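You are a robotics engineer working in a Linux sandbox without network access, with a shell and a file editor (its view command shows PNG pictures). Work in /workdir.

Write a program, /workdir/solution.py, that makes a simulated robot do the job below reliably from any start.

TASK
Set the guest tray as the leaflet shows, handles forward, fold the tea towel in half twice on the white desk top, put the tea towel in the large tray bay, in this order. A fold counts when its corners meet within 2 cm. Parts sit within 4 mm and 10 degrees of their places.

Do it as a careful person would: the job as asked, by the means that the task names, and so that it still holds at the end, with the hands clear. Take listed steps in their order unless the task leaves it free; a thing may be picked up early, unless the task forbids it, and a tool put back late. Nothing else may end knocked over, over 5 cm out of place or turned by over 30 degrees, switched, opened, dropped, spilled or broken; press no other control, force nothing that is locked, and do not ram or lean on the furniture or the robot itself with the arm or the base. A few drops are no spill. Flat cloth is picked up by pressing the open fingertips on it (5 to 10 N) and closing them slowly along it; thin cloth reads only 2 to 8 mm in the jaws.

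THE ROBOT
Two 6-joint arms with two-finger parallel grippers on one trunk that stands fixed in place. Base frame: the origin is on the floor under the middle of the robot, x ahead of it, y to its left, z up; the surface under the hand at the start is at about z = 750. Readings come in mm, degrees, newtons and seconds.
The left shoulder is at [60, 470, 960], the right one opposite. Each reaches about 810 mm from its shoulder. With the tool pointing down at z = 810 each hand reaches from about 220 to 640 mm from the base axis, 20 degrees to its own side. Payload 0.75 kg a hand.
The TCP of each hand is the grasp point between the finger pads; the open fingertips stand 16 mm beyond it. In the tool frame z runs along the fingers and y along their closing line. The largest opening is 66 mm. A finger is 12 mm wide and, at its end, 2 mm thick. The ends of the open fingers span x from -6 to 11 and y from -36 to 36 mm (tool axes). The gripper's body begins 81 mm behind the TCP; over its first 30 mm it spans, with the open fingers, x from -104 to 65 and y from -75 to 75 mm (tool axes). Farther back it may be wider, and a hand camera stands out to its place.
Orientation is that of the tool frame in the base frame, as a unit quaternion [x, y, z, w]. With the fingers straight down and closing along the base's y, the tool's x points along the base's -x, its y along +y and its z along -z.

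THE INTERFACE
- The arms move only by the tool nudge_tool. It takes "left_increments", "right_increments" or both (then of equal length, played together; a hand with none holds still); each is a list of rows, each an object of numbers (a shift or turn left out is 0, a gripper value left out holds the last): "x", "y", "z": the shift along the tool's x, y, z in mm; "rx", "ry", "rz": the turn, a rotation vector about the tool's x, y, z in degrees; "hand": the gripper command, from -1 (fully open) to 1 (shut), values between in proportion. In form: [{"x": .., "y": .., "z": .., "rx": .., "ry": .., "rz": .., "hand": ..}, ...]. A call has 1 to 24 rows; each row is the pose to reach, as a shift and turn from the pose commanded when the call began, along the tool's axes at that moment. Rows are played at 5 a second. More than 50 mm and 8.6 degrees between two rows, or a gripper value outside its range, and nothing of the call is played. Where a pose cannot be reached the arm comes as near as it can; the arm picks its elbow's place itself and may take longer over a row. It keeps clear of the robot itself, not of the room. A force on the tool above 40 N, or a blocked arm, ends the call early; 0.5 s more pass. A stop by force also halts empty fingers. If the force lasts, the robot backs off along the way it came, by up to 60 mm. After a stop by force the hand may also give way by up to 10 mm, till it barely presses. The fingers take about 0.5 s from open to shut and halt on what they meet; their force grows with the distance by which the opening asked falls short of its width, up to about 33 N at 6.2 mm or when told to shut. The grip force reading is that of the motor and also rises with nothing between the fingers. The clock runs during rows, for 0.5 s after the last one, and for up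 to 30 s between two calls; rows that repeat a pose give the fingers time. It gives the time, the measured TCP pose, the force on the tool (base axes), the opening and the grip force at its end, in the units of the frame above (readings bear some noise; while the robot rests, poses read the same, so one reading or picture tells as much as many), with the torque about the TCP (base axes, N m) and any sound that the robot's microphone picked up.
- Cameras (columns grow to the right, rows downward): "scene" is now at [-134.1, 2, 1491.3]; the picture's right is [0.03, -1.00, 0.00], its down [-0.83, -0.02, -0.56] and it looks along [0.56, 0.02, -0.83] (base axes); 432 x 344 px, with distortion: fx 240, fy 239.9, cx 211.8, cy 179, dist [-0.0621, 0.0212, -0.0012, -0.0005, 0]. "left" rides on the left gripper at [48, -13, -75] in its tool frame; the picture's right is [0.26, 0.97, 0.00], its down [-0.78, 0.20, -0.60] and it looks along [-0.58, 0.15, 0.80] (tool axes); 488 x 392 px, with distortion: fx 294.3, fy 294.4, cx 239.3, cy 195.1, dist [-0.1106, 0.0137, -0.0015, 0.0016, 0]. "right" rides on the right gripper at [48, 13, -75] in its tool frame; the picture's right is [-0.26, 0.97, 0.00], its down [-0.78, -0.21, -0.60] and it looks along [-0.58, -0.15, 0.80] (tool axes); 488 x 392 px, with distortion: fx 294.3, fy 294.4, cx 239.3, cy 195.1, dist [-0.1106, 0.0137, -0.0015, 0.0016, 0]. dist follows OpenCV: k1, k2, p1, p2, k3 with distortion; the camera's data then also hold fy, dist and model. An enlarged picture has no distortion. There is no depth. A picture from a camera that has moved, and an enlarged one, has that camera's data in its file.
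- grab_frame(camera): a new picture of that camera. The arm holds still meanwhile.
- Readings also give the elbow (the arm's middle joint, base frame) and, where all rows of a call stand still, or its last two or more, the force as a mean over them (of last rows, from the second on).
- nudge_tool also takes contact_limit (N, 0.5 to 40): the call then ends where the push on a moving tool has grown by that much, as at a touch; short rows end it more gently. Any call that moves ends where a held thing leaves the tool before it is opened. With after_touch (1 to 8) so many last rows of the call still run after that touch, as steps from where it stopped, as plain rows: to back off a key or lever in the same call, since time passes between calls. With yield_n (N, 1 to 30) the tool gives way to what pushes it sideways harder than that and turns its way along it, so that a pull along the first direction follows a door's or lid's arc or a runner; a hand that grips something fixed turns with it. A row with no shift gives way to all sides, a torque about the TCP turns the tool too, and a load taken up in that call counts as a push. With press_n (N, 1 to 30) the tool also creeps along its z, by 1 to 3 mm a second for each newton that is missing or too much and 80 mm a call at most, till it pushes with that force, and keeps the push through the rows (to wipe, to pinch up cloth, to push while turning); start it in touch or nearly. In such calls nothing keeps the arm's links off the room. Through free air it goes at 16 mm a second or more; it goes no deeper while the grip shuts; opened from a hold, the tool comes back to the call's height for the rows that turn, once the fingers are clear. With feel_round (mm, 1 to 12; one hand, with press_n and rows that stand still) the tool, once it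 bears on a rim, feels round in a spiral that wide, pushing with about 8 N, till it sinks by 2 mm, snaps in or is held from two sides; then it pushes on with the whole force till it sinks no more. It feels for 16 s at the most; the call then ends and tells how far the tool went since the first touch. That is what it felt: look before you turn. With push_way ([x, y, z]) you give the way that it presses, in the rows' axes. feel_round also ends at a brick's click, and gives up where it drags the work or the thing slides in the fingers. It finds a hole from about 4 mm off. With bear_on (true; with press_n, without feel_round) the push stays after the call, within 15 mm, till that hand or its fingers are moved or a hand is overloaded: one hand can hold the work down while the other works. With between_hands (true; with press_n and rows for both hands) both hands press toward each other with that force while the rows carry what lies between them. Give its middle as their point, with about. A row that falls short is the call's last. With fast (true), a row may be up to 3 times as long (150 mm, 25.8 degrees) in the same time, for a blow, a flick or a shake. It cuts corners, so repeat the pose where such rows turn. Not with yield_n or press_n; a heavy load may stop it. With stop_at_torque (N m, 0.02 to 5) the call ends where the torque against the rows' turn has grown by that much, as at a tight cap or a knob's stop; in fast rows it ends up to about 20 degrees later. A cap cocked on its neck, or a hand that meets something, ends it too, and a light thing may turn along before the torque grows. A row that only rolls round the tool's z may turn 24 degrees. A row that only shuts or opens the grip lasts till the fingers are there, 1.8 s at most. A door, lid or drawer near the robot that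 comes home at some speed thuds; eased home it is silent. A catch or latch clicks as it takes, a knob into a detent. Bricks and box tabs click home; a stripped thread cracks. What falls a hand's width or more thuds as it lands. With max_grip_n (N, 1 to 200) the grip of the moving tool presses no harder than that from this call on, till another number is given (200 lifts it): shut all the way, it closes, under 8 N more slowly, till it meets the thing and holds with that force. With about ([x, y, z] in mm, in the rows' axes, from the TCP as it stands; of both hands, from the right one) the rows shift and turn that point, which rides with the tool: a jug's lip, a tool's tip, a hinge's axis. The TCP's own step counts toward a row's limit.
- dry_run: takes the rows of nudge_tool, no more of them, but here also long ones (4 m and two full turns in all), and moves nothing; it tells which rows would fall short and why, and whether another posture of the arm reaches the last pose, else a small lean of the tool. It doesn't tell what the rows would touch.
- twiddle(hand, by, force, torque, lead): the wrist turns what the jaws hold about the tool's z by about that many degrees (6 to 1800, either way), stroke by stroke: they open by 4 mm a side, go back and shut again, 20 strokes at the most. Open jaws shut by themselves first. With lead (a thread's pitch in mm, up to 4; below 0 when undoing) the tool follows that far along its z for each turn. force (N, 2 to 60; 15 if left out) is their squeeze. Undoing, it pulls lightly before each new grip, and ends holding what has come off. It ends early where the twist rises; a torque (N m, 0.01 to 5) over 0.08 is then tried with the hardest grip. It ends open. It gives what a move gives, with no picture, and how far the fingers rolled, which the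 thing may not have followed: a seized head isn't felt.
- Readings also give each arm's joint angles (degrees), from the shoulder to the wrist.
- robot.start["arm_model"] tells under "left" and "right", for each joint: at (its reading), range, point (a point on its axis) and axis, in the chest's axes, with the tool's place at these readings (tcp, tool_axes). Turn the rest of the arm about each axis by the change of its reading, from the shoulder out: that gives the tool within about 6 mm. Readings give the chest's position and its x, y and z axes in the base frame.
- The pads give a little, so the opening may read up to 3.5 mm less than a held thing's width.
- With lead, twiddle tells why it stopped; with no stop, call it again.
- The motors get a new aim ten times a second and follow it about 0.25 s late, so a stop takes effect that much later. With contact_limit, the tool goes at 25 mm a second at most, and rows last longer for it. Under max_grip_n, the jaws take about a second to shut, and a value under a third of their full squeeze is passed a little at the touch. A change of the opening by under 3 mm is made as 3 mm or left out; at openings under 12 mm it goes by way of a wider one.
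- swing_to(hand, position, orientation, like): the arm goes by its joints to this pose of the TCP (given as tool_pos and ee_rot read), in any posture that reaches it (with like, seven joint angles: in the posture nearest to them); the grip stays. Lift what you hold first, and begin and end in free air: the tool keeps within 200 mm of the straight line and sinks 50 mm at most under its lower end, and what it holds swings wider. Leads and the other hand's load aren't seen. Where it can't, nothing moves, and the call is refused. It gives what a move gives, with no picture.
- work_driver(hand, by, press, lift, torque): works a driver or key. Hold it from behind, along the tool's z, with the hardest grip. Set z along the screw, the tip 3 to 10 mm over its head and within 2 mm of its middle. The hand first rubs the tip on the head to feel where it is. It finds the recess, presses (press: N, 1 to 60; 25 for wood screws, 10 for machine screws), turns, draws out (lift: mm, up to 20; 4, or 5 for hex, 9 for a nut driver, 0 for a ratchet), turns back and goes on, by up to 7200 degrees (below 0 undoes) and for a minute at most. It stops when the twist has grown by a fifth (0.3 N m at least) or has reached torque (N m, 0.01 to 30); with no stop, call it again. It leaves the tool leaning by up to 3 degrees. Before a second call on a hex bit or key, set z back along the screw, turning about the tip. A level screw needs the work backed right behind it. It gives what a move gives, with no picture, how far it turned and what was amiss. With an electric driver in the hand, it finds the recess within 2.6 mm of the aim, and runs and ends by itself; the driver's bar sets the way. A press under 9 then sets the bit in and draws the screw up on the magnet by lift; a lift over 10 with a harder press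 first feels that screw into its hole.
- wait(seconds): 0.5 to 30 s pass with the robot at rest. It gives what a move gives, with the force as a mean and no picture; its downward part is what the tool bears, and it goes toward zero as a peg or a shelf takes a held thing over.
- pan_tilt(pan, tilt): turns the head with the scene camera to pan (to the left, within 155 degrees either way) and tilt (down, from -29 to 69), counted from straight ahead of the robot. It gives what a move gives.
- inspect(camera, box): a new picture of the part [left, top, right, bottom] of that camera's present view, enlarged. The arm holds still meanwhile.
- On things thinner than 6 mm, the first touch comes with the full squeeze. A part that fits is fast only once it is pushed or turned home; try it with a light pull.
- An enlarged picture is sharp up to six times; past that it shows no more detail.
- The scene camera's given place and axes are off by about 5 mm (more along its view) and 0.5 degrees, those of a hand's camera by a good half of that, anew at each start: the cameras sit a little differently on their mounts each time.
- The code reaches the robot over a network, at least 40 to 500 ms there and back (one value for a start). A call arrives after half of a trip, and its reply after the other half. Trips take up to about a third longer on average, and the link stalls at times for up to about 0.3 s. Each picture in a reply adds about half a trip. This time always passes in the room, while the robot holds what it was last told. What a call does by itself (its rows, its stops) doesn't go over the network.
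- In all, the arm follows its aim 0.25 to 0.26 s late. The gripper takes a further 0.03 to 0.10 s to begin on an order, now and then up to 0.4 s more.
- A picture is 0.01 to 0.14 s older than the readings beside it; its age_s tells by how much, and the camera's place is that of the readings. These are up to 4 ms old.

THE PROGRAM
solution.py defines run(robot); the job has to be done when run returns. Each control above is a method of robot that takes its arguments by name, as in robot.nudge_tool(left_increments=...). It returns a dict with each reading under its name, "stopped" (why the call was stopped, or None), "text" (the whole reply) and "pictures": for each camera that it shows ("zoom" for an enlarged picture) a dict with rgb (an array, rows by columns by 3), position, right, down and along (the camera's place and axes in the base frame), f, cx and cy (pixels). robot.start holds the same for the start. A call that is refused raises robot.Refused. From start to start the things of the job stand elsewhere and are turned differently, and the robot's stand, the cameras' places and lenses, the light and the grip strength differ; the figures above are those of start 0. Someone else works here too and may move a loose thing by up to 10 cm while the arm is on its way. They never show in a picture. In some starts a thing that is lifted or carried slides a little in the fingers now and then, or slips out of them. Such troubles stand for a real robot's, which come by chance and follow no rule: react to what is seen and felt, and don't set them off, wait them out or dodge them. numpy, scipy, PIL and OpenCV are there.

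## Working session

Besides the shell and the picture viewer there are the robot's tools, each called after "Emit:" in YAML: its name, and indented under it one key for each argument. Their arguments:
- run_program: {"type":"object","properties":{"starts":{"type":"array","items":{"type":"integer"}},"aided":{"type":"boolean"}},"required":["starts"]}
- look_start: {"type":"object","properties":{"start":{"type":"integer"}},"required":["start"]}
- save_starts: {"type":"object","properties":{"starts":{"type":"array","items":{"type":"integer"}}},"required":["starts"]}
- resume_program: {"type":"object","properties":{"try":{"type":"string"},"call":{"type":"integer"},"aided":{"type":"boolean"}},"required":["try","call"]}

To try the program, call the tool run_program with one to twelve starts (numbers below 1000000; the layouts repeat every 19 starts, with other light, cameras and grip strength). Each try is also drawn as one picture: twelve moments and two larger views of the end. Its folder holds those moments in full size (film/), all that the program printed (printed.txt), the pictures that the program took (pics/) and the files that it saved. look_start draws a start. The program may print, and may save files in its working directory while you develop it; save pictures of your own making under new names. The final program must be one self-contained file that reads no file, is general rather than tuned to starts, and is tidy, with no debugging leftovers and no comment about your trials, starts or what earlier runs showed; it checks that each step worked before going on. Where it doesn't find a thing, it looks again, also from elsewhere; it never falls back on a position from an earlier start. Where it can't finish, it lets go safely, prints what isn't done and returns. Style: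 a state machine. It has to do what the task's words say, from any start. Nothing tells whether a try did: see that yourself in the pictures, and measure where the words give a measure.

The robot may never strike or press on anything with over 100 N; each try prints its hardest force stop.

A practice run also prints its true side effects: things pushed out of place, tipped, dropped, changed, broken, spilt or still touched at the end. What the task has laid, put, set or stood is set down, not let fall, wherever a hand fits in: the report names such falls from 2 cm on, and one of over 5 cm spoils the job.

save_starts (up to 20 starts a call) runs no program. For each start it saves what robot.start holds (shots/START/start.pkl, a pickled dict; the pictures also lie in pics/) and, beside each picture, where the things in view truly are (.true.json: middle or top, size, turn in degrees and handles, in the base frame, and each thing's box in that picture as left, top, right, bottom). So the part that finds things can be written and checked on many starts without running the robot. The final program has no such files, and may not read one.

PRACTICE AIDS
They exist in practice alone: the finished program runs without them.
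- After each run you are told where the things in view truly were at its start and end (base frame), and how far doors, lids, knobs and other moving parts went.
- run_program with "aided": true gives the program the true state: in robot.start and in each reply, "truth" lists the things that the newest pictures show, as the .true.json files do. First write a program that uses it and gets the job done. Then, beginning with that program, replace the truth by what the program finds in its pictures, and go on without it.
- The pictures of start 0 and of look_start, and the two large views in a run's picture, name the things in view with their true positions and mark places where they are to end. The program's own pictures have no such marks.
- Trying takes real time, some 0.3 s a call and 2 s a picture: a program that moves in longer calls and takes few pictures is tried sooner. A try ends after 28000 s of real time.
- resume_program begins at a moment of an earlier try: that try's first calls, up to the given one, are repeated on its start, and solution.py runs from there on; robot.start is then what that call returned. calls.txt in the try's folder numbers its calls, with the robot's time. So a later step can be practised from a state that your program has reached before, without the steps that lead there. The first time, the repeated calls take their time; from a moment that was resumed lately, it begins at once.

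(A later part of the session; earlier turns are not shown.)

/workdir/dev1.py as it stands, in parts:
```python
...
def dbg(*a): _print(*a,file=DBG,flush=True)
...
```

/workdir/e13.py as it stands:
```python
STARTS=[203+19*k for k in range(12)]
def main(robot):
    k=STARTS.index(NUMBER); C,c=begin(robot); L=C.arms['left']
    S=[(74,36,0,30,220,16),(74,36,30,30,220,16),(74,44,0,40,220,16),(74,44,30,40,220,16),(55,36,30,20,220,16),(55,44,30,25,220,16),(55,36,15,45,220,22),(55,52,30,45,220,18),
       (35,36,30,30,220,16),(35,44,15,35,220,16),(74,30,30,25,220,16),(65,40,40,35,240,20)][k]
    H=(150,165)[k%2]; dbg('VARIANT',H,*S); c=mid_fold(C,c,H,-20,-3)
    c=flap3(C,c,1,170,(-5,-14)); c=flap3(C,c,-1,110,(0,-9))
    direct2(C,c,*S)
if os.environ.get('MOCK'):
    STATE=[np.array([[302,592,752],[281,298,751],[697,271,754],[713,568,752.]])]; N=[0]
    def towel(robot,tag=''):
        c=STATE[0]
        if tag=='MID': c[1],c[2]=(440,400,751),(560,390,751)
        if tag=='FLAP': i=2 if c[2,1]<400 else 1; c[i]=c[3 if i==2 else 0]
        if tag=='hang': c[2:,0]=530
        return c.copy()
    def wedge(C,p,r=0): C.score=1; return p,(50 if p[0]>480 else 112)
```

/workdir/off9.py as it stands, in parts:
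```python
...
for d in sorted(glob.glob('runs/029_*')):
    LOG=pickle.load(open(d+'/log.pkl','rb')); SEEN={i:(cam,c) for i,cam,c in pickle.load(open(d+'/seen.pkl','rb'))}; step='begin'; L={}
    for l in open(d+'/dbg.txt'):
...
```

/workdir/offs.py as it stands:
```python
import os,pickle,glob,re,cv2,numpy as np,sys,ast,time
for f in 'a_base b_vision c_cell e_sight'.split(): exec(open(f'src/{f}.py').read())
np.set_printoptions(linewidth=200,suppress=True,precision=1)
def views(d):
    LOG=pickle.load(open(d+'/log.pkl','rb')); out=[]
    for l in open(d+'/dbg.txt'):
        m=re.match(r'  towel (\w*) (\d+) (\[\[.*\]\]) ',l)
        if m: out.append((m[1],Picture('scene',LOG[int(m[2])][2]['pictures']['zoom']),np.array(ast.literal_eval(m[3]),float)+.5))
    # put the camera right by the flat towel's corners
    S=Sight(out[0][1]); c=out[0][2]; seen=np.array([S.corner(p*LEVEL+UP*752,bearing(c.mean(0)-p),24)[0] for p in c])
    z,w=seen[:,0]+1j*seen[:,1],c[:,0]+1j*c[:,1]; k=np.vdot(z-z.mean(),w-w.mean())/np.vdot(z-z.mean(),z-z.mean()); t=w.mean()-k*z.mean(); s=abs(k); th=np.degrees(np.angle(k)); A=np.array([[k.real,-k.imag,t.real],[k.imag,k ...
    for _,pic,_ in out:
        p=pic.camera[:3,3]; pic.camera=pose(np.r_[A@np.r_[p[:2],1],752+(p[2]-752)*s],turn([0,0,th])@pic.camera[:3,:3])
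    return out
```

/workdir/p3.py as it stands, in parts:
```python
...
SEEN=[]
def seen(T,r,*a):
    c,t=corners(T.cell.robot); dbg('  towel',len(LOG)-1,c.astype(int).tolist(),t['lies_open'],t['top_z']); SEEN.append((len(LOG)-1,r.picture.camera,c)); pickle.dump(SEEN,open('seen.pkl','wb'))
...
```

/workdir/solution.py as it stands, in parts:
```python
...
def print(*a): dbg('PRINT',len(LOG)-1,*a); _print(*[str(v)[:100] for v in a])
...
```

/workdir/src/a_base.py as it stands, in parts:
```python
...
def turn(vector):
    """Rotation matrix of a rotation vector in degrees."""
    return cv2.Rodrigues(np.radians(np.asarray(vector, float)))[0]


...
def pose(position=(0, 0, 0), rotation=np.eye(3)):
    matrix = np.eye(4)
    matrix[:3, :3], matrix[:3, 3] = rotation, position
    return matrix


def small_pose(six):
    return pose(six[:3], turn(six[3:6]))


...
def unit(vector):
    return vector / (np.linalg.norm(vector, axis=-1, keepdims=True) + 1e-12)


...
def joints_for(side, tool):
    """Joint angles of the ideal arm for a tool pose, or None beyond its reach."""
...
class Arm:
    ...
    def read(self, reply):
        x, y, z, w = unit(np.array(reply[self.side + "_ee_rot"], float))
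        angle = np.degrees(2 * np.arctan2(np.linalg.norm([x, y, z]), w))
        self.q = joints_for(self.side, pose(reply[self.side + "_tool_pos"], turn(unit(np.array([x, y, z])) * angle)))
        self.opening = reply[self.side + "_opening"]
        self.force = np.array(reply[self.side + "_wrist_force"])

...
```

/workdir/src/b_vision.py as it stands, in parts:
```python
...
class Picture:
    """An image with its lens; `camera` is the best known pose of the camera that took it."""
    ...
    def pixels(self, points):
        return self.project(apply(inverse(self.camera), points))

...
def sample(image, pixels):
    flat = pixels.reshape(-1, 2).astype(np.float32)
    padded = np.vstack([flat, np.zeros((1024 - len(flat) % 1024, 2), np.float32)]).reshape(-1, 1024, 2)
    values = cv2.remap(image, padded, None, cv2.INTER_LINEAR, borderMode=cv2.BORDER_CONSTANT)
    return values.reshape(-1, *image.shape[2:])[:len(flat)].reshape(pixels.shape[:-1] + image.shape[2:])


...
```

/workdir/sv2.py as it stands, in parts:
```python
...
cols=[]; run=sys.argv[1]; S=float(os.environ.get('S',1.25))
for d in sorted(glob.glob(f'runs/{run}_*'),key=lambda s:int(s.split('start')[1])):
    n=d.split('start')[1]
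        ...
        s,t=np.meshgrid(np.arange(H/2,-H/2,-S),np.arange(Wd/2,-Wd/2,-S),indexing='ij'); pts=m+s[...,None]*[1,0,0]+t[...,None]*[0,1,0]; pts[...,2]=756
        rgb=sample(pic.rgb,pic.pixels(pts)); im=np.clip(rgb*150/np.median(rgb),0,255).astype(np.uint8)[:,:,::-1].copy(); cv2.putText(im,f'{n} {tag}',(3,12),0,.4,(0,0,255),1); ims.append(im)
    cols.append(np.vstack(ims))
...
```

View /workdir/v/a.png

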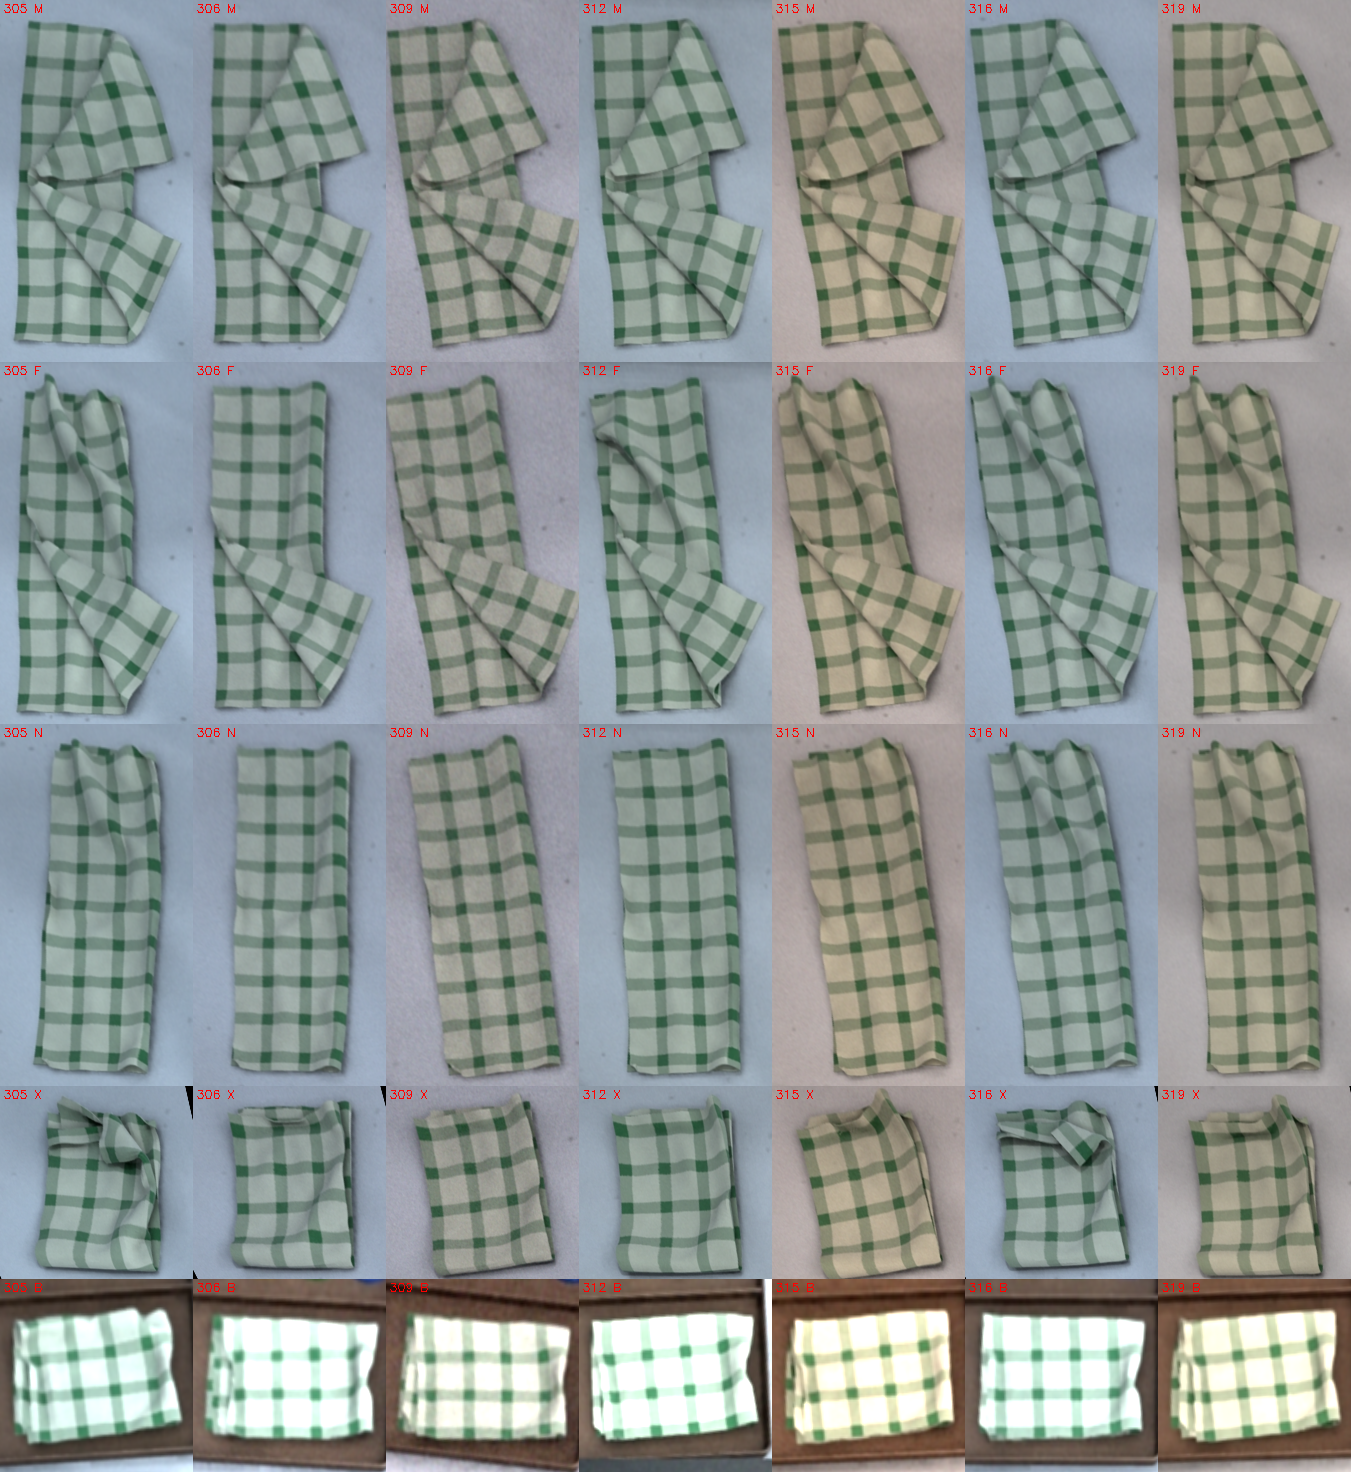

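```bash
cd /workdir && cat > sv3.py <<'EOF'
# sv3.py RUN step:corner,.. [starts]: close views round a true corner after a step, true corners marked
exec(open('offs.py').read())
cols=[]; run=sys.argv[1]; S=float(os.environ.get('S',.55)); H=int(os.environ.get('H',100))
for d in sorted(glob.glob(f'runs/{run}_*'),key=lambda s:int(s.split('start')[1])):
    n=d.split('start')[1]
    if sys.argv[3:] and n not in sys.argv[3:]: continue
    LOG=pickle.load(open(d+'/log.pkl','rb')); SEEN={i:(cam,c) for i,cam,c in pickle.load(open(d+'/seen.pkl','rb'))}; ims=[]; step='begin'; L={}
    for l in open(d+'/dbg.txt'):
        if l.startswith('STEP'): w=l.split(); step=dict(slide='sl',carry_middle='M',lay_flap='F' if w[2:3]==['1'] else 'N',fold_across='X',open_cuff='C',move_to_bay='B').get(w[1],w[1])
        if l.startswith('SURVEY'): L.setdefault(step,[]).append(int(l.split()[1]))
    for tag in sys.argv[2].split(','):
        name,k=tag.split(':'); N=int(np.ceil(H/S))
        if name not in L: ims.append(np.zeros((N,N,3),np.uint8)); continue
        i=L[name][-1]; pic=Picture('scene',LOG[i][2]['pictures']['zoom']); pic.camera,c=SEEN[i]; m=c[int(k)]+np.clip(c.mean(0)-c[int(k)],-15,15)*(name in 'MFN')
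        s,t=np.meshgrid(np.arange(H/2,-H/2,-S)[:N],np.arange(H/2,-H/2,-S)[:N],indexing='ij'); pts=m+s[...,None]*[1,0,0]+t[...,None]*[0,1,0]; pts[...,2]=756
        rgb=sample(pic.rgb,pic.pixels(pts)); im=np.clip(rgb*150/np.median(rgb),0,255).astype(np.uint8)[:,:,::-1].copy(); cv2.putText(im,f'{n} {tag}',(3,12),0,.4,(0,0,255),1)
        for j,p in enumerate(c):
            o=pic.camera[:3,3]; p=o+(p-o)*(756-o[2])/(p[2]-o[2]); q=(int((H/2-(p-m)[1])/S),int((H/2-(p-m)[0])/S)); cv2.circle(im,q,2,[(0,0,255),(255,0,0),(0,160,255),(255,0,255)][j],-1)
        ims.append(im)
    cols.append(np.vstack(ims))
cv2.imwrite('v/a.png',np.hstack(cols))
EOF
python3 sv3.py 029 F:0,N:0,N:3,X:3 305 306 309 312 315 316 319; grep -h "SURVEY\|STEP" runs/029_start306/dbg.txt runs/029_start319/dbg.txt | cut -c1-150
```

```text
SURVEY 24 [[313, 558, 752], [311, 263, 751], [728, 264, 754], [725, 561, 752]] 408x299/1.00 at [312.5 555. ] 1
STEP carry_middle 0
SURVEY 39 [[312, 553, 752], [456, 348, 751], [562, 352, 754], [727, 550, 752]] 413x201/0.82 at [310. 549.] 0
STEP lay_flap 1 0
SURVEY 56 [[312, 553, 752], [454, 347, 751], [722, 548, 760], [726, 547, 751]] 419x201/0.77 at [310.  548.5] 0
STEP lay_flap -1 0
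SURVEY 72 [[305, 566, 751], [309, 552, 759], [710, 552, 760], [716, 547, 751]] 416x151/0.97 at [299.5 564.5] -1
STEP fold_across 0
SURVEY 92 [[572, 562, 770], [579, 551, 755], [589, 559, 755], [596, 553, 751]] 195x161/1.01 at [391.5 570.5] 1
STEP move_to_bay 0
SURVEY 108 [[283, 100, 772], [296, 103, 759], [289, 118, 759], [296, 129, 756]] BAY
SURVEY 24 [[322, 473, 752], [359, 180, 751], [772, 237, 754], [729, 532, 752]] 410x299/1.00 at [327.5 477.5] 9
STEP slide
SURVEY 34 [[306, 506, 752], [326, 209, 751], [739, 240, 754], [717, 536, 752]] 412x298/1.00 at [311.5 510.5] 5
STEP carry_middle 0
SURVEY 50 [[306, 497, 752], [457, 304, 751], [564, 311, 754], [721, 520, 752]] 413x200/0.83 at [312. 502.] 4
STEP lay_flap 1 0
SURVEY 66 [[310, 498, 752], [456, 306, 751], [728, 514, 753], [725, 523, 751]] 414x200/0.76 at [317. 504.] 4
STEP lay_flap -1 0
SURVEY 83 [[307, 513, 752], [311, 497, 758], [715, 526, 755], [723, 520, 751]] 415x154/0.95 at [307.5 518. ] 3
STEP fold_across 0
SURVEY 102 [[580, 527, 770], [591, 510, 755], [595, 525, 754], [604, 513, 751]] 195x164/1.01 at [403.3 535.8] 4
STEP move_to_bay 0
SURVEY 118 [[263, 83, 765], [287, 98, 759], [271, 103, 759], [286, 117, 756]] BAY
```

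View /workdir/v/a.png

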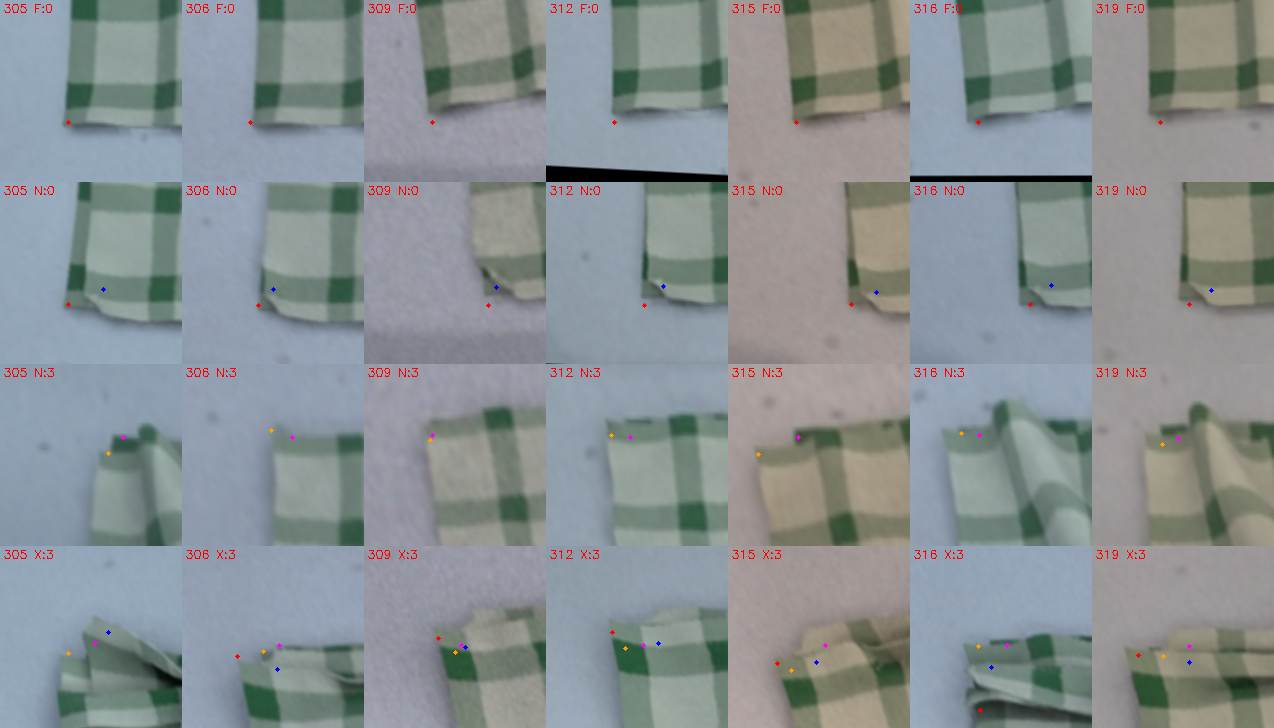

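```bash
cd /workdir && ls -t *.py | head -30 | tr '\n' ' '; echo; cat e15.py; grep -n "def " e13.py e14.py e12.py e11.py | head -40; ls runs/022_start207
```

```text
sv3.py off9.py tv4.py sv2.py sv.py cmp4.py solution.py smoke3.py p3.py off8.py offs.py off7.py tv3.py tv2.py tv.py off6.py p1.py smoke2.py smoke.py dev1.py an24.py an23.py an22.py an21.py dump1.py an20.py off5.py off4.py replay.py an14.py 
STARTS=[203,222,241,260,207,226,245,264,208,227,246,265]
def main(robot):
    k=STARTS.index(NUMBER); C,c=begin(robot); L=C.arms['left']
    S=[(44,2,18,1,33),(44,2,18,2,40),(40,0,18,1,45),(48,2,18,2,45),(44,-2,18,1,33),(40,2,18,2,40)][k%6]
    V=[(0,0),(0,1),(1,0),(1,1)][k%4]+[(170,-12,130,-5),(150,-12,130,-5),(150,-5,150,-12)][k//4]
    dbg('VARIANT',*V,'/',*S); c=mid3(C,c,158,-15,-6,V[0])
    c=flap5(C,c,1,*V[2:4],(-10,-12),V[1]); c=flap5(C,c,-1,*V[4:],(-6,-10),V[1])
    c,a=direct4(C,c,72,*S)
if os.environ.get('MOCK'):
    STATE=[np.array([[302,592,752],[281,298,751],[697,271,754],[713,568,752.]])]; N=[0]
    def towel(robot,tag=''):
        c=STATE[0]
        if tag=='MID': c[1],c[2]=(440,400,751),(560,390,751)
        if tag=='FLAP': i=2 if c[2,1]<400 else 1; c[i]=c[3 if i==2 else 0]
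        if tag=='hang': c[2:,0]=590
        return c.copy()
    def wedge(C,p,r=0): C.score=1; return p,(50 if p[0]>480 else 112)
e13.py:2:def main(robot):
e13.py:11:    def towel(robot,tag=''):
e13.py:17:    def wedge(C,p,r=0): C.score=1; return p,(50 if p[0]>480 else 112)
e14.py:2:def main(robot):
e14.py:12:    def towel(robot,tag=''):
e14.py:18:    def wedge(C,p,r=0): C.score=1; return p,(50 if p[0]>480 else 112)
e12.py:2:def flap2(C,c,far,d,H,z=20,hl=22,short=8,relook=True):
e12.py:19:def direct(C,c,d,hl,H,z,short=10,zc=16):
e12.py:26:def main(robot):
e12.py:38:    def towel(robot,tag=''):
e12.py:43:    def wedge(C,p,r=0): C.score=1; return p,(50 if p[0]>480 else 112)
e11.py:2:def lean_of(T): return np.degrees(np.arccos(-T[2,2]))
e11.py:3:def best_pinch(L,p,b,hl,w,allow=(0,20,-20,45,-45)):
e11.py:10:def corner(C,c,i,j,bj,H,z=20,hl=24,short=8,allow=(0,20,-20,45,-45),tag='FLAP',relook=False):
e11.py:27:def edge_fold(C,c,dist,H,beyond=-20,z=8,now=None):
e11.py:32:def middle(C,g,yaw,w2,length,shallow,high=240,tag='SECOND',endy=180):
e11.py:40:def main(robot):
e11.py:62:    def towel(robot,tag=''):
e11.py:72:    def wedge(C,p,r=0): C.score=1; return p,(132 if p[0]>680 else -95 if p[1]>540 and p[0]>480 else -48 if p[1]>540 else 56 if p[0]>480 else 90)
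calls.txt
dbg.txt
film
film.png
log.pkl
pics
printed.txt
solution.py
```

```bash
cd /workdir && awk '/^def (mid3|flap5|direct4|arc|lead|carry|release|pinch2|pinch)\(/{p=1;print;next} /^def |^class |^[A-Z]/{p=0} p' runs/022_start207/solution.py | cut -c1-260; grep -h "PRINT" runs/022_start{203,222,241,260,207,226,245,264,208,227,246,265}/dbg.txt | grep -v real | head -5; python3 cmp3.py 022 2>/dev/null | cut -c1-200
```

```text
def pinch(C,g,yaw,w=24,N=7,z=DESK+1):
    L=C.arms['left']; g=np.array([g[0],g[1],z]); T=flat_pose(L,g,yaw)
    C.travel(L,raised(T,35)); L.jaws(w,w); L.line(raised(T,8)); L.line(raised(T,1.5),6); L.settle(apply(T,TIPS)+UP*1.5,TIPS,1.5,1)
    L.jaws(*[w]*8,press_n=N,push_way=pushway(L))
    L.jaws(*np.linspace(w,0,int(w/4)+1),0,0,press_n=N,push_way=pushway(L)); dbg('    closed',len(LOG)-1,'g',g,'yaw',round(yaw),'off',tips(L)-g,'open',L.opening); C.photo(L); L.last_way*=0
    return L.opening>.6
def carry(L,poses,speed=14):
    poses=[L.tool()]+list(poses); R0=poses[0][:3,:3]
    v=np.array([np.r_[apply(T,TIPS),turn_vector(T[:3,:3]@R0.T)] for T in poses]); d=np.r_[0,np.cumsum(np.linalg.norm(np.diff(v,axis=0),axis=1)+.01)]; f=PchipInterpolator(d/d[-1],v)
    def at(t): x=f(t); R=turn(x[3:])@R0; return pose(x[:3]-R@TIPS,R)
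    r=L.follow(at,speed); dbg('    led',tips(L),r and r[:60],'open',L.opening); return r
def pinch2(C,g,yaw,w,tilt,N=7,z=DESK+3):
    L=C.arms['left']; g=np.array([g[0],g[1],z]); T=tips_pose(L,g,yaw,tilt,toward=yaw if abs(wrap(yaw-bearing(g-SHOULDER['left'])))<90 else yaw+180)
    C.travel(L,raised(T,35)); L.jaws(w,w); L.line(raised(T,8)); L.line(raised(T,1.5),6); L.settle(apply(T,TIPS)+UP*1.5,TIPS,1.5,1)
    L.jaws(*[w]*8,press_n=N,push_way=pushway(L)); dbg('    pressed',tips(L)-g,'roll',np.degrees(L.tool()[2,1]),'wanted',np.degrees(T[2,1]))
    L.jaws(*np.linspace(w,0,int(w/4)+1),0,0,press_n=N,push_way=pushway(L)); dbg('    closed',len(LOG)-1,'g',g,'yaw',round(yaw),'off',tips(L)-g,'open',L.opening); C.photo(L); L.last_way*=0
    return L.opening>.6
def release(C,out,mode,low,back=25,reach=25,w=50):
    L=C.arms['left']; t=tips(L)*FLAT+UP*DESK; yaw=yaw_of(L); C.photo(L)
    if mode==0: L.jaws(16,32,32); lift(L,35); C.photo(L); return
    if mode==1: L.jaws(16,w,w,w)
    if mode==2: L.jaws(16,32,32); lift(L,30); L.jaws(0,0); w=0
    def Q(s,h):
        T=tips_pose(L,t+(s+w/2)*out+UP*h,yaw,out*(20 if mode==2 else 8)); side=-np.sign(T[:3,1]@out)
        tip=apply(T,[(x,side*w/2,16) for x in(-1.8,7.5)]); return pose(T[:3,3]+(t+s*out-tip.mean(0))*FLAT+UP*(DESK+h-tip[:,2].min()),T[:3,:3])
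    carry(L,[Q(-back,low+22),Q(-back,low+2)] if mode==2 or back>30 else [Q(-back,low+1)],7); C.photo(L)
    carry(L,[Q(-back/2,low),Q(0,low+1),Q(reach*.5,low+8),Q(reach+5,low+16),Q(reach+10,low+45)],6); C.photo(L)
def mid3(C,c,H,beyond,shift,mode):
    L=C.arms['left']; u,v=axes(c); pinch(C,(c[1]+c[2])/2+8*v,bearing(u),24); c=snap(C); along=(tips(L)-(c[1]+c[2])/2)@u
    roll_over(C,lambda c:(c[0]+c[3])/2*FLAT+beyond*v+(shift+along)*u+UP*(DESK+10),v,128,H,-10,bearing(u),0,c); release(C,v,mode,7); return away(C,'MID')
def flap5(C,c,far,H,delta,aim_uv,mode,z=18,hl=22):
    L=C.arms['left']; i,j=(2,3) if far>0 else (1,0); w=hl+2; u=unit((c[3]-c[0])*FLAT); v=np.cross(UP,u)
    for attempt in range(3):
        p,b=wedge(C,c[i]); dbg('   wedge',p-c[i],b,C.score); yaw0=hand_yaw(b,-30*far)
        C.travel(L,raised(flat_pose(L,p+10*heading(b)+22*heading(yaw0+180),yaw0),55)); L.jaws(40,40); C.pic=C.photo(L); p2,b2=wedge(C,p,12); dbg('   hand',p2-c[i],b2,C.score)
        if C.score>.7: p,b=p2,b2
        yaw0=hand_yaw(b,yaw0); out=heading(bearing(v)-40*far); yaw1=yaw0+wrap(bearing(out)-b)
        if pinch(C,p+(hl-w/2)*heading(b),yaw0,w) and roll_over(C,lambda c:c[j]*FLAT+aim_uv[0]*far*u+aim_uv[1]*v+UP*(DESK+z),v,132,H,delta,yaw1,35,snap(C)): break
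        L.jaws(w,w); lift(L,30); c=away(C,'MISS'); hl+=2; w+=2
    release(C,out,mode,7); return away(C,'FLAP')
def direct4(C,c,d,w,outside,z,mode,back,high=220):
    L=C.arms['left']; u,v=strip_axes(c); p=(c[0]+c[1])/2*FLAT; p=p+min((c[0]-p)@u,(c[1]-p)@u)*u; yaw=bearing(u)-90
    for attempt in range(2):
        pinch2(C,p+(w/2-outside)*u-d*v,yaw,w,0*u); g=tips(L)*FLAT; snap(C)
        if L.opening>.6 and not carry(L,[tips_pose(L,g+UP*(DESK+60)+8*u,yaw),tips_pose(L,g+UP*(DESK+high)+25*u,yaw)],10): break
        L.jaws(w,w); lift(L,30); c=away(C,'MISS'); w+=6
    c=snap(C,'hang',BOX); short=w-outside-4
    def aim(c):
        F=(c[2]+c[3])/2*FLAT; a=unit(F-tips(L)*FLAT-d*v) if np.linalg.norm(F-tips(L)*FLAT)>170 else aim.a; aim.a=a
        return F-d*np.cross(UP,a)-short*a+UP*(DESK+z),a
    aim.a=u; t,a=aim(c); yaw=bearing(a)-90; g=tips(L); P=lambda p:tips_pose(L,p,yaw)
    carry(L,[P(g+(t-g)*.55+UP*12)],10); c=snap(C,'half',BOX); t,a=aim(c); carry(L,[P(t)],10); snap(C,'laid')
    release(C,a,mode,11,back,40,66); return away(C,'SECOND'),a
203 0 0 170 -12 130 -5 / 44 2 18 1 33 | o2.2 N(145,-199,-1)F(-161,-196,2)d7/12 o1.8 N(137,-198,-1)F(1,1,8)d1/2 o2.0 N(8,-9,7)F(-5,6,7)d5/2 o2.2 SEC 10(178,36,21) 23(-11,11,6) 30(218,36,-1) max 220
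207 0 0 150 -12 130 -5 / 44 -2 18 1 33 | o2.2 N(148,-204,-1)F(-163,-203,2)d5/9 o1.5 N(147,-205,-1)F(2,-3,6)d0/3 o1.8 N(10,-9,6)F(1,-3,6)d5/5 o3.4 SEC 10(-1,-11,-10) 23(-1,-1,4) 30(0,-1,-13) max 14
208 0 0 150 -5 150 -12 / 40 0 18 1 45 | o2.0 N(154,-197,-1)F(-178,-188,2)d14/17 o1.7 N(147,-202,-1)F(5,9,5)d10/5 o1.7 N(5,-1,7)F(-3,20,4)d1/1 o3.0 SEC 10(27,2,4) 23(-3,24,4) 30(59,-6,-20) max 62
222 0 1 170 -12 130 -5 / 44 2 18 2 40 | o1.9 N(142,-209,-1)F(-172,-191,2)d6/9 o1.5 N(134,-212,-1)F(4,-10,3)d4/14 o1.9 N(15,-8,7)F(3,-10,3)d5/4 o2.6 SEC 10(-8,-11,-14) 23(3,-9,1) 30(-4,4,-17) max 19
226 0 1 150 -12 130 -5 / 40 2 18 2 40 | o2.7 N(178,-203,-1)F(-164,-199,2)d14/11 o2.0 N(176,-208,-1)F(6,-8,1)d7/11 o2.0 N(12,-12,5)F(-1,3,5)d6/1 o7.4 SEC 10(-5,-11,-7) 23(0,3,1) 30(-3,-7,-10) max 13
227 0 1 150 -5 150 -12 / 48 2 18 2 45 | o1.9 N(150,-196,-1)F(-166,-196,2)d10/13 o1.9 N(145,-197,-1)F(-2,4,5)d1/3 o2.3 N(12,-8,10)F(-5,5,5)d5/0 o3.0 SEC 10(21,-4,5) 23(-4,7,2) 30(50,-9,-20) max 54
241 1 0 170 -12 130 -5 / 40 0 18 1 45 | o2.0 N(148,-197,-1)F(-173,-191,2)d6/7 o1.6 N(144,-199,-1)F(3,-8,6)d1/2 o1.9 N(10,-14,9)F(-10,7,3)d5/1 o6.0 SEC 10(1,-16,-15) 23(-7,11,3) 30(17,-14,-18) max 28
245 1 0 150 -12 130 -5 / 44 2 18 1 33 | o2.3 N(149,-188,-1)F(-169,-194,2)d7/13 o1.7 N(144,-192,-1)F(-1,-2,4)d4/5 o2.1 N(13,-11,9)F(-3,0,4)d8/6 o3.0 SEC 10(-3,-6,-13) 23(-3,0,2) 30(-6,-2,-13) max 14
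246 1 0 150 -5 150 -12 / 44 -2 18 1 33 | o2.1 N(156,-153,-1)F(-171,-144,0)d6/7 o1.9 N(151,-159,-1)F(-19,-33,26)d8/6 o2.1 N(7,-67,3)F(-23,-53,6)d0/1 o2.7 SEC 10(7,-66,3) 23(-21,-49,1) 30(37,-15,-12) ma
260 1 1 170 -12 130 -5 / 48 2 18 2 45 | o2.2 N(145,-203,-1)F(-161,-195,2)d2/8 o1.9 N(141,-206,-1)F(-4,-12,11)d1/9 o2.0 N(15,-9,7)F(-6,-10,11)d2/4 o4.1 SEC 10(1,-8,-13) 23(-2,-8,9) 30(8,2,-19) max 20
264 1 1 150 -12 130 -5 / 44 2 18 2 40 | o2.0 N(157,-155,-1)F(-174,-151,1)d8/13 o4.0 STOP o1.6 N(146,-168,-1)F(-2,29,0)d22/23 o2.0 N(0,6,6)F(-12,40,0)d1/0 o2.0 SEC 10(155,55,7) 23(-29,47,-6) 30(218,33,
265 1 1 150 -5 150 -12 / 40 2 18 2 40 | o2.3 N(155,-150,-1)F(-170,-125,0)d1/12 o1.7 N(149,-159,-1)F(-19,-23,34)d10/11 o2.3 N(22,1,6)F(-17,-51,11)d1/1 o4.0 SEC 10(-8,3,-9) 23(-19,-46,3) 30(24,22,-22) m
```

```bash
cd /workdir && grep -n -A8 "STEP lay_flap 1" runs/029_start312/dbg.txt | cut -c1-220; python3 - <<'EOF'
exec(open('offs.py').read())
LOG=pickle.load(open('runs/029_start312/log.pkl','rb'))
for i,(n,k,r) in enumerate(LOG):
    if r.get('stopped'): print(i,n,r['stopped'][:200]); print(r['text'][:900]); print(len(k.get('left_increments',[])))
EOF
awk '/^def (begin|roll_over)\(/{p=1;print;next} /^def |^class |^[A-Z]/{p=0} p' runs/022_start207/solution.py | cut -c1-250
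```

```text
30:STEP lay_flap 1 0
31-    pressed 61 [ 1.3 -0.2  2.2] roll -0.0
32-    hold 62 [558.2 334.  753.6] 1.8
33-    closed 1.8
34-PRINT 64 lay_far_flap: the left arm was stopped: stopped in row 14 (left hand): the force on the tool passed its limit at 56 N (the readings are from after the stop); the commanded pose is now the measured one
35-  towel 68 [[290, 498, 752], [429, 306, 751], [689, 527, 759], [702, 526, 751]] 0.52 775.0
36-  towel 69 [[290, 498, 752], [429, 306, 751], [689, 527, 759], [702, 526, 751]] 0.52 775.0
37-SURVEY 69 [[290, 498, 752], [429, 306, 751], [689, 527, 759], [702, 526, 751]] 409x200/0.77 at [297. 498.] 5
38-STEP lay_flap -1 0
64 nudge_tool stopped in row 14 (left hand): the force on the tool passed its limit at 56 N (the readings are from after the stop); the commanded pose is now the measured one
clock: 134.0
left_tool_pos: [690.1, 485.9, 817.8]
left_ee_rot: [0.34, 0.935, 0.038, 0.092]
left_wrist_force: [-4.3, 0.6, 3.6]
left_moment: [-0.28, -2.37, -0.82]
left_opening: 1.8
left_finger_force: 26.0
left_joint angles: [-1.4, 61.9, 0.0, 34.8, -0.2, 71.9, -41.4]
left_elbow: [352.8, 477.0, 1048.8]
right_tool_pos: [301.2, -539.6, 1010.8]
right_ee_rot: [0.086, 0.996, -0.001, 0.001]
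right_wrist_force: [0.0, -0.7, 0.2]
right_moment: [0.02, -0.03, 0.0]
right_opening: 66.0
right_finger_force: 0.2
right_joint angles: [-16.0, -19.6, 0.0, 119.6, -0.1, 80.0, -6.2]
right_elbow: [17.0, -457.9, 1263.0]
left joints allow a turn about the tool's z of: [130.0, -210.0]
chest position: [-0.4, -0.0, 960.2]
chest axes: [[1.0, 0.0, 0.0005], [0.0, 1.0, 0.0001], [-0.0005, -0.0001, 1.0]]
head pan, tilt: [-3.1, 58.0]
stops so far: 1, the hardest at 56 N
stopped in row 14 (left hand): the force on the tool passe
17
110 nudge_tool stopped in row 8 (left hand): the held thing left the tool; the commanded pose is now the measured one
clock: 244.5
left_tool_pos: [373.3, 447.9, 768.4]
left_ee_rot: [0.697, 0.717, 0.003, 0.001]
left_wrist_force: [-1.3, -0.7, 5.7]
left_mean force: [2.87, 0.05, 11.92]
left_moment: [0.01, -0.05, 0.01]
left_opening: 7.0
left_finger_force: 6.8
left_joint angles: [4.1, 19.3, 0.0, 129.0, -0.3, 31.4, -84.0]
left_elbow: [215.1, 459.0, 1222.9]
right_tool_pos: [301.2, -539.6, 1010.8]
right_ee_rot: [0.086, 0.996, -0.001, 0.001]
right_wrist_force: [-0.2, 0.3, 0.1]
right_mean force: [0.01, 0.11, -0.15]
right_moment: [0.0, -0.02, 0.0]
right_opening: 66.0
right_finger_force: 0.1
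right_joint angles: [-16.0, -19.6, 0.0, 119.6, -0.1, 80.0, -6.2]
right_elbow: [17.0, -457.9, 1263.0]
left joints allow a turn about the tool's z of: [90.0, -260.0]
chest position: [-0.1, -0.1, 960.2]
chest axes: [[1.0, 0.0, 0.0001], [0.0, 1.0, 0.0001], [-0.0001, -0.0001, 1.0]]
head pan, tilt: [-3.1, 58.0]
stops so far: 1, the ha
12
def begin(robot):
    C=setup(robot); c=snap(C,'begin'); OFFSET[:]=np.median([wedge(C,p)[0]-p for p in c if p[0]>270],0)*FLAT; dbg('offset',OFFSET); return C,c+OFFSET
def roll_over(C,aim,n,R,H,delta,yaw1,b_apex,c):
    L=C.arms['left']; g=tips(L); yaw0=yaw_of(L); yaw1=yaw0+wrap(yaw1-yaw0)
    def path(t):
        K=t*FLAT+UP*DESK-R*n; b0=(g-K)@n; e=(g-K)*FLAT-b0*n; r=R+delta
        return [tips_pose(L,K+b*n+h*UP+s*e,yaw1+(yaw0-yaw1)*s) for b,h,s in ((b0+.5*(b_apex-b0),.57*H+4,.75),(b_apex,H+6,.5),(r*.574,r*.819+4,.28),(r*.883,r*.47+4,.1),(R,t[2]-DESK,0))]
    if carry(L,path(aim(c))[:2]): return False
    if carry(L,path(aim(snap(C,'apex')))[2:]): return False
    snap(C,'down'); return True
```

```bash
cd /workdir && ls shots | head -30 | tr '\n' ' '; python3 - <<'EOF'
import json,glob,numpy as np,pickle
out={}
for d in glob.glob('shots/*'):
    n=int(d.split('/')[1])
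    for f in glob.glob(d+'/pics/*scene*.true.json'):
        t=json.load(open(f)); t=t if isinstance(t,list) else t.get('things',t)
        tw=[x for x in t if x['name']=='tea towel']; tr=[x for x in t if 'tray' in x['name']]
        if tw and n%19 not in out:
            c=np.array(tw[0]['own_corners'])[:,:2]; out[n%19]=(c.round().astype(int).tolist(),round(np.degrees(np.arctan2(*(c[3]-c[0])[::-1]))),[(x.get('middle') or x.get('top'),x.get('turn')) for x in tr][:1])
for k in sorted(out): print(k,*out[k])
EOF
```

```text
0 1 10 11 12 13 14 15 16 17 18 2 3 4 5 6 7 8 9 0 [[232, 465], [337, 190], [725, 341], [615, 617]] 22 [(None, None)]
1 [[315, 513], [301, 219], [718, 202], [727, 500]] -2 [(None, None)]
2 [[313, 558], [311, 263], [728, 264], [725, 561]] 0 [(None, None)]
3 [[327, 587], [270, 297], [680, 222], [732, 515]] -10 [(None, None)]
4 [[328, 583], [271, 293], [681, 217], [733, 509]] -10 [(None, None)]
5 [[265, 469], [300, 178], [714, 232], [672, 526]] 8 [(None, None)]
6 [[303, 545], [260, 253], [673, 196], [712, 491]] -8 [(None, None)]
7 [[340, 605], [253, 323], [653, 204], [735, 490]] -16 [(None, None)]
8 [[247, 527], [268, 233], [684, 267], [657, 563]] 5 [(None, None)]
9 [[221, 493], [256, 200], [670, 253], [629, 548]] 8 [(None, None)]
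10 [[303, 492], [320, 198], [736, 225], [714, 522]] 4 [(None, None)]
11 [[300, 528], [340, 236], [753, 298], [706, 591]] 9 [(None, None)]
12 [[290, 517], [364, 232], [767, 341], [686, 628]] 16 [(None, None)]
13 [[302, 592], [281, 298], [697, 271], [713, 568]] -3 [(None, None)]
14 [[312, 589], [250, 301], [659, 218], [716, 510]] -11 [(None, None)]
15 [[322, 473], [360, 180], [773, 237], [729, 531]] 8 [(None, None)]
16 [[224, 506], [286, 218], [692, 310], [625, 599]] 13 [(None, None)]
17 [[296, 602], [284, 307], [701, 294], [708, 591]] -2 [(None, None)]
18 [[294, 572], [245, 281], [657, 217], [701, 511]] -9 [(None, None)]
```

```bash
cd /workdir && python3 - <<'EOF'
exec(open('offs.py').read())
for d in sorted(glob.glob('runs/029_*'))+sorted(glob.glob('runs/022_*'))+sorted(glob.glob('runs/021_*')):
    LOG=pickle.load(open(d+'/log.pkl','rb'))
    if d.endswith('304'): print([j['range'] for j in LOG[0][2]['arm_model']['left']['joints']] if 'joints' in LOG[0][2]['arm_model']['left'] else LOG[0][2]['arm_model']['left'])
    q=np.array([r['left_joint angles'] for n,k,r in LOG if 'left_joint angles' in r]); p=np.array([r['left_tool_pos'] for n,k,r in LOG if 'left_joint angles' in r])
    i=q[:,1].argmax(); st=[(j,r['stopped'][28:90]) for j,(n,k,r) in enumerate(LOG) if r.get('stopped') and 'force' in r['stopped']]
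    print(d[5:],q[i,[0,1,3,5]],p[i],st if st else '')
LOG=pickle.load(open('runs/029_start312/log.pkl','rb'))
r0=LOG[63][2]; x,y,z,w=r0['left_ee_rot']; T=pose(r0['left_tool_pos'],turn(unit(np.array([x,y,z]))*np.degrees(2*np.arctan2(np.linalg.norm([x,y,z]),w))))
for row in LOG[64][1]['left_increments'][8:]:
    G=T@small_pose([row[k] for k in 'x y z rx ry rz'.split()]); print(G[:3,3],joints_for('left',G))
EOF
```

```text
{'at': [51.99, 17.38, 0.0, 75.53, 0.07, 88.38, 51.75], 'range': [[-175.0, 175.0], [-104.0, 70.0], [0.0, 0.0], [2.0, 178.0], [-175.0, 175.0], [-105.0, 126.0], [-175.0, 175.0]], 'point': [[60.0, 470.0, -48.0], [60.0, 470.0, 0.0], [60.0, 470.0, 0.0], [150.2, 354.6, 268.5], [273.2, 197.3, 258.4], [334.7, 118.6, 253.3], [333.1, 120.4, 148.6]], 'axis': [[0.0, 0.0, -1.0], [0.7879, 0.6158, 0.0], [0.0, 0.0, 0.0], [0.7879, 0.6158, 0.0], [-0.6151, 0.7869, 0.0507], [0.7878, 0.6159, -0.0013], [0.0149, -0.0169, 0.9997]], 'slides': [False, False, False, False, False, False, False], 'tcp': [331.8, 122.0, 53.6], 'tool_axes': [[-0.9999, 0.0032, 0.0142], [0.0034, 0.9999, 0.0169], [-0.0141, 0.0169, -0.9998]]}
029_start304 [43.6 49.5 41.7 87.6] [466.8  69.7 903.9] 
029_start305 [59.5 65.5 34.9 74.7] [367.6 -56.8 777.5] 
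029_start306 [-5.4 65.8 36.1 60.4] [709.3 534.4 776.4] 
029_start307 [60.3 65.9 33.7 76. ] [354.6 -63.5 779.2] 
029_start309 [-3.3 66.4 31.8 77.1] [670.8 512.6 784.1] 
029_start311 [59.9 60.8 42.6 77.1] [343.5 -37.4 786. ] 
029_start312 [65.5 65.5 34.5 69.1] [ 322.1 -103.6  781.6] [(64, '): the force on the tool passed its limit at 56 N (the reading')]
029_start313 [51.2 54.3 32.8 93.7] [424.2  24.6 901.9] 
029_start315 [-7.9 66.9 33.4 63.2] [704.6 563.4 777.7] 
029_start316 [-6.2 65.6 36.5 62.8] [698.5 549.5 774.6] 
029_start319 [-4.8 65.5 36.2 60.1] [713.  510.9 780.6] 
029_start320 [ 8.  47.6 72.8 63.4] [562.5 399.6 767.6] 
022_start203 [-4.7 64.5 38.3 60.4] [703.5 537.9 777.8] 
022_start207 [-7.8 65.6 36.4 62.7] [696.7 564.9 774.5] 
022_start208 [-1.7 64.9 36.5 67.2] [690.4 484.9 778.1] 
022_start222 [-5.1 64.8 37.7 60.3] [704.6 541.5 778.1] 
022_start226 [-7.7 65.3 34.8 63.6] [701.6 566.1 786.6] 
022_start227 [-2.3 66.7 32.9 69.7] [691.4 492.9 777.1] 
022_start241 [-5.1 64.7 37.9 60.6] [703.8 540.9 778.5] 
022_start245 [-7.7 66.3 34.3 64.4] [698.5 565.4 778.6] 
022_start246 [-2.5 64.  38.6 64.7] [692.2 495.4 778. ] 
022_start260 [-4.7 63.9 39.3 60.6] [700.3 536.6 779. ] 
022_start264 [-7.8 65.5 35.9 61.5] [704.  566.  780.8] 
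022_start265 [-0.6 65.6 34.8 68.2] [692.6 474.1 780.4] 
021_start203 [-4.8 65.4 36.2 61.5] [706.1 538.7 780.2] 
021_start207 [-7.8 65.9 33.6 64.5] [702.3 564.8 787. ] 
021_start208 [-2.3 66.  33.1 69. ] [695.7 490.7 785.5] 
021_start222 [59.4 64.9 36.2 74.9] [363.6 -53.7 776.8] 
021_start226 [-7.9 64.9 36.8 61.8] [700.5 567.1 781.6] 
021_start227 [-4.7 65.5 35.  68.3] [689.6 519.  779.5] 
021_start241 [-6.6 65.7 37.6 52.7] [725.4 559.6 778.3] 
021_start245 [ 0.2 54.1 34.4 87.8] [650.4 476.6 895.9] 
021_start246 [-2.  66.  33.2 69.4] [693.8 489.6 783.9] 
021_start260 [-4.7 65.9 34.4 62.7] [708.2 538.5 783.4] 
021_start264 [-7.9 65.7 33.9 64.4] [701.3 566.7 787. ] 
021_start265 [-4.1 65.  36.7 58.8] [716.4 514.2 784.1] 
[668.9 480.  815.9] [ 0.6 61.1 36.3  1.  76.8 34.3]
[672.8 488.1 805.6] [ 1.4 62.  36.6  1.  74.6 35.4]
[676.2 495.7 794.7] [ 2.1 63.  36.7  1.1 72.6 36.4]
[679.2 502.9 783.4] [ 2.7 64.1 36.8  1.1 70.6 37.4]
[686.  510.6 777.3] [ 3.3 65.3 35.8  1.4 68.7 38.2]
[687.1 513.8 771.4] [ 3.6 65.9 35.7  1.4 67.8 38.6]
[687.1 513.8 771.4] [ 3.6 65.9 35.7  1.4 67.8 38.6]
[687.1 513.8 771.4] [ 3.6 65.9 35.7  1.4 67.8 38.6]
[687.8 510.1 778.6] [ 3.3 65.  36.2  1.3 67.9 38.2]
```

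```bash
cd /workdir && cat off9.py; python3 off9.py 2>&1 | tail -12 | cut -c1-200; grep -A12 "STEP fold_across" runs/029_start306/dbg.txt | cut -c1-150
```

```text
exec(open('offs.py').read())
for d in sorted(glob.glob('runs/02[12]_*')):
    try: V=views(d)
    except Exception: continue
    T={t:(p,c) for t,p,c in V}
    if 'SECOND' not in T or 'laid' not in T: continue
    c=T['SECOND'][1]
    if np.linalg.norm(c[0]-c[3])>35: continue
    flat=Shape(Sight(T['begin'][0])); pat=flat.sight.pattern(flat.frame,patch((55,175),(-125,-12))); r=[d[5:]]
    for tag in('laid','SECOND'):
        p,cc=T[tag]; u=unit((cc[3]-V[0][2][0])*LEVEL); f=raised(lying(cc[3],bearing(u)),10)@pose((0,0,0),turn([0,180,0]))
        g,fit=Sight(p).match(pat,f,(-24,24),20,10); r.append(f'{tag} {(g[:3,3]-cc[3])[:2]} {wrap(bearing(g[:3,0])-bearing(f[:3,0])):.0f} fit {fit:.2f}')
    print(*r,'true',(c[0]-c[3])[:2])
for d in sorted(glob.glob('runs/029_*')):
    LOG=pickle.load(open(d+'/log.pkl','rb')); SEEN={i:(cam,c) for i,cam,c in pickle.load(open(d+'/seen.pkl','rb'))}; step='begin'; L={}
    for l in open(d+'/dbg.txt'):
        if l.startswith('STEP'): step=' '.join(l.split()[1:3])
        if l.startswith('SURVEY'): L[step]=int(l.split()[1])
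    if 'lay_flap -1' not in L: continue
    def S(i): p=Picture('scene',LOG[i][2]['pictures']['zoom']); p.camera=SEEN[i][0]; return Sight(p)
    a,b=L['lay_flap 1'],L['lay_flap -1']; s=Shape(S(a)); print(d[-3:],'c0 est-true',(s.frame[:3,3]-SEEN[a][1][0])[:2],'moved in N',(SEEN[b][1]-SEEN[a][1])[[0,3],:2].ravel(),[l.strip() for l in open(d+'/dbg.txt') if l.startswith('    hold') and a<int(l.split()[1])<b][-1],'c0',SEEN[b][1][0],'c1',SEEN[b][1][1])
022_start222 laid [ -0.4 -14.5] -3 fit 0.88 SECOND [ -0.6 -14. ] -2 fit 0.89 true [ 4. -4.]
022_start226 laid [16.1 16.1] 5 fit 0.87 SECOND [16.1 16.1] 5 fit 0.87 true [3. 7.]
022_start241 laid [-24.7  12.8] 7 fit 0.76 SECOND [-18.5  12.5] 6 fit 0.80 true [-17.  14.]
022_start245 laid [-1.  -5.5] -0 fit 0.82 SECOND [-0.8 -5. ] 0 fit 0.86 true [6. 2.]
022_start260 laid [-13.5  -2.7] 4 fit 0.84 SECOND [-11.5  -8.1] 2 fit 0.86 true [-8. -2.]
305 c0 est-true [0.  1.5] moved in N [-5. 20. -4. -4.] hold 77 [311.6 531.7 767.7] 1.9 c0 [310. 552. 752.] c1 [314. 528. 759.]
306 c0 est-true [-2.  -4.5] moved in N [ -7.  13. -10.   0.] hold 67 [307.9 545.8 765.7] 2.2 c0 [305. 566. 751.] c1 [309. 552. 759.]
309 c0 est-true [7.5 2. ] moved in N [-8. 12. -8.  0.] hold 100 [278.5 470.9 768.5] 2.2 c0 [262. 483. 751.] c1 [268. 474. 758.]
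312 c0 est-true [7. 0.] moved in N [-9. 16. -7. -4.] hold 80 [292.7 496.8 765.9] 1.8 c0 [281. 514. 751.] c1 [287. 498. 759.]
315 c0 est-true [ 1.  -0.5] moved in N [-8. 18. -5. -4.] hold 68 [302.2 522.5 767.1] 1.8 c0 [298. 543. 752.] c1 [301. 525. 758.]
316 c0 est-true [3. 6.] moved in N [-5. 17. -4. -4.] hold 88 [299.4 521.6 764. ] 1.9 c0 [294. 535. 752.] c1 [301. 519. 758.]
319 c0 est-true [7. 6.] moved in N [-3. 15. -2. -3.] hold 78 [313.2 501.1 768. ] 1.8 c0 [307. 513. 752.] c1 [311. 497. 758.]
STEP fold_across 0
    pressed 78 [-2.2 -0.3 -2.7] roll 1.5
    hold 79 [313.7 491.7 750.8] 6.4
    closed 6.4
    hold 80 [313.8 491.5 822.2] 4.2
  towel 81 [[287, 552, 812], [296, 546, 826], [677, 551, 760], [685, 546, 751]] 0.45 838.0
    hold 82 [339.1 491.2 968.2] 4.2
  towel 83 [[314, 553, 960], [323, 547, 973], [588, 558, 760], [596, 553, 751]] 0.33 984.0
    match [-122.   -2.] 0.8 fit 0.97
    hold 84 [453.5 491.7 869.9] 4.2
  towel 85 [[442, 559, 856], [447, 549, 869], [588, 558, 760], [596, 553, 751]] 0.27 885.0
    match [0.7 3.3] -0.5 fit 0.86
    hold 86 [546.  490.2 767.7] 4.2
```

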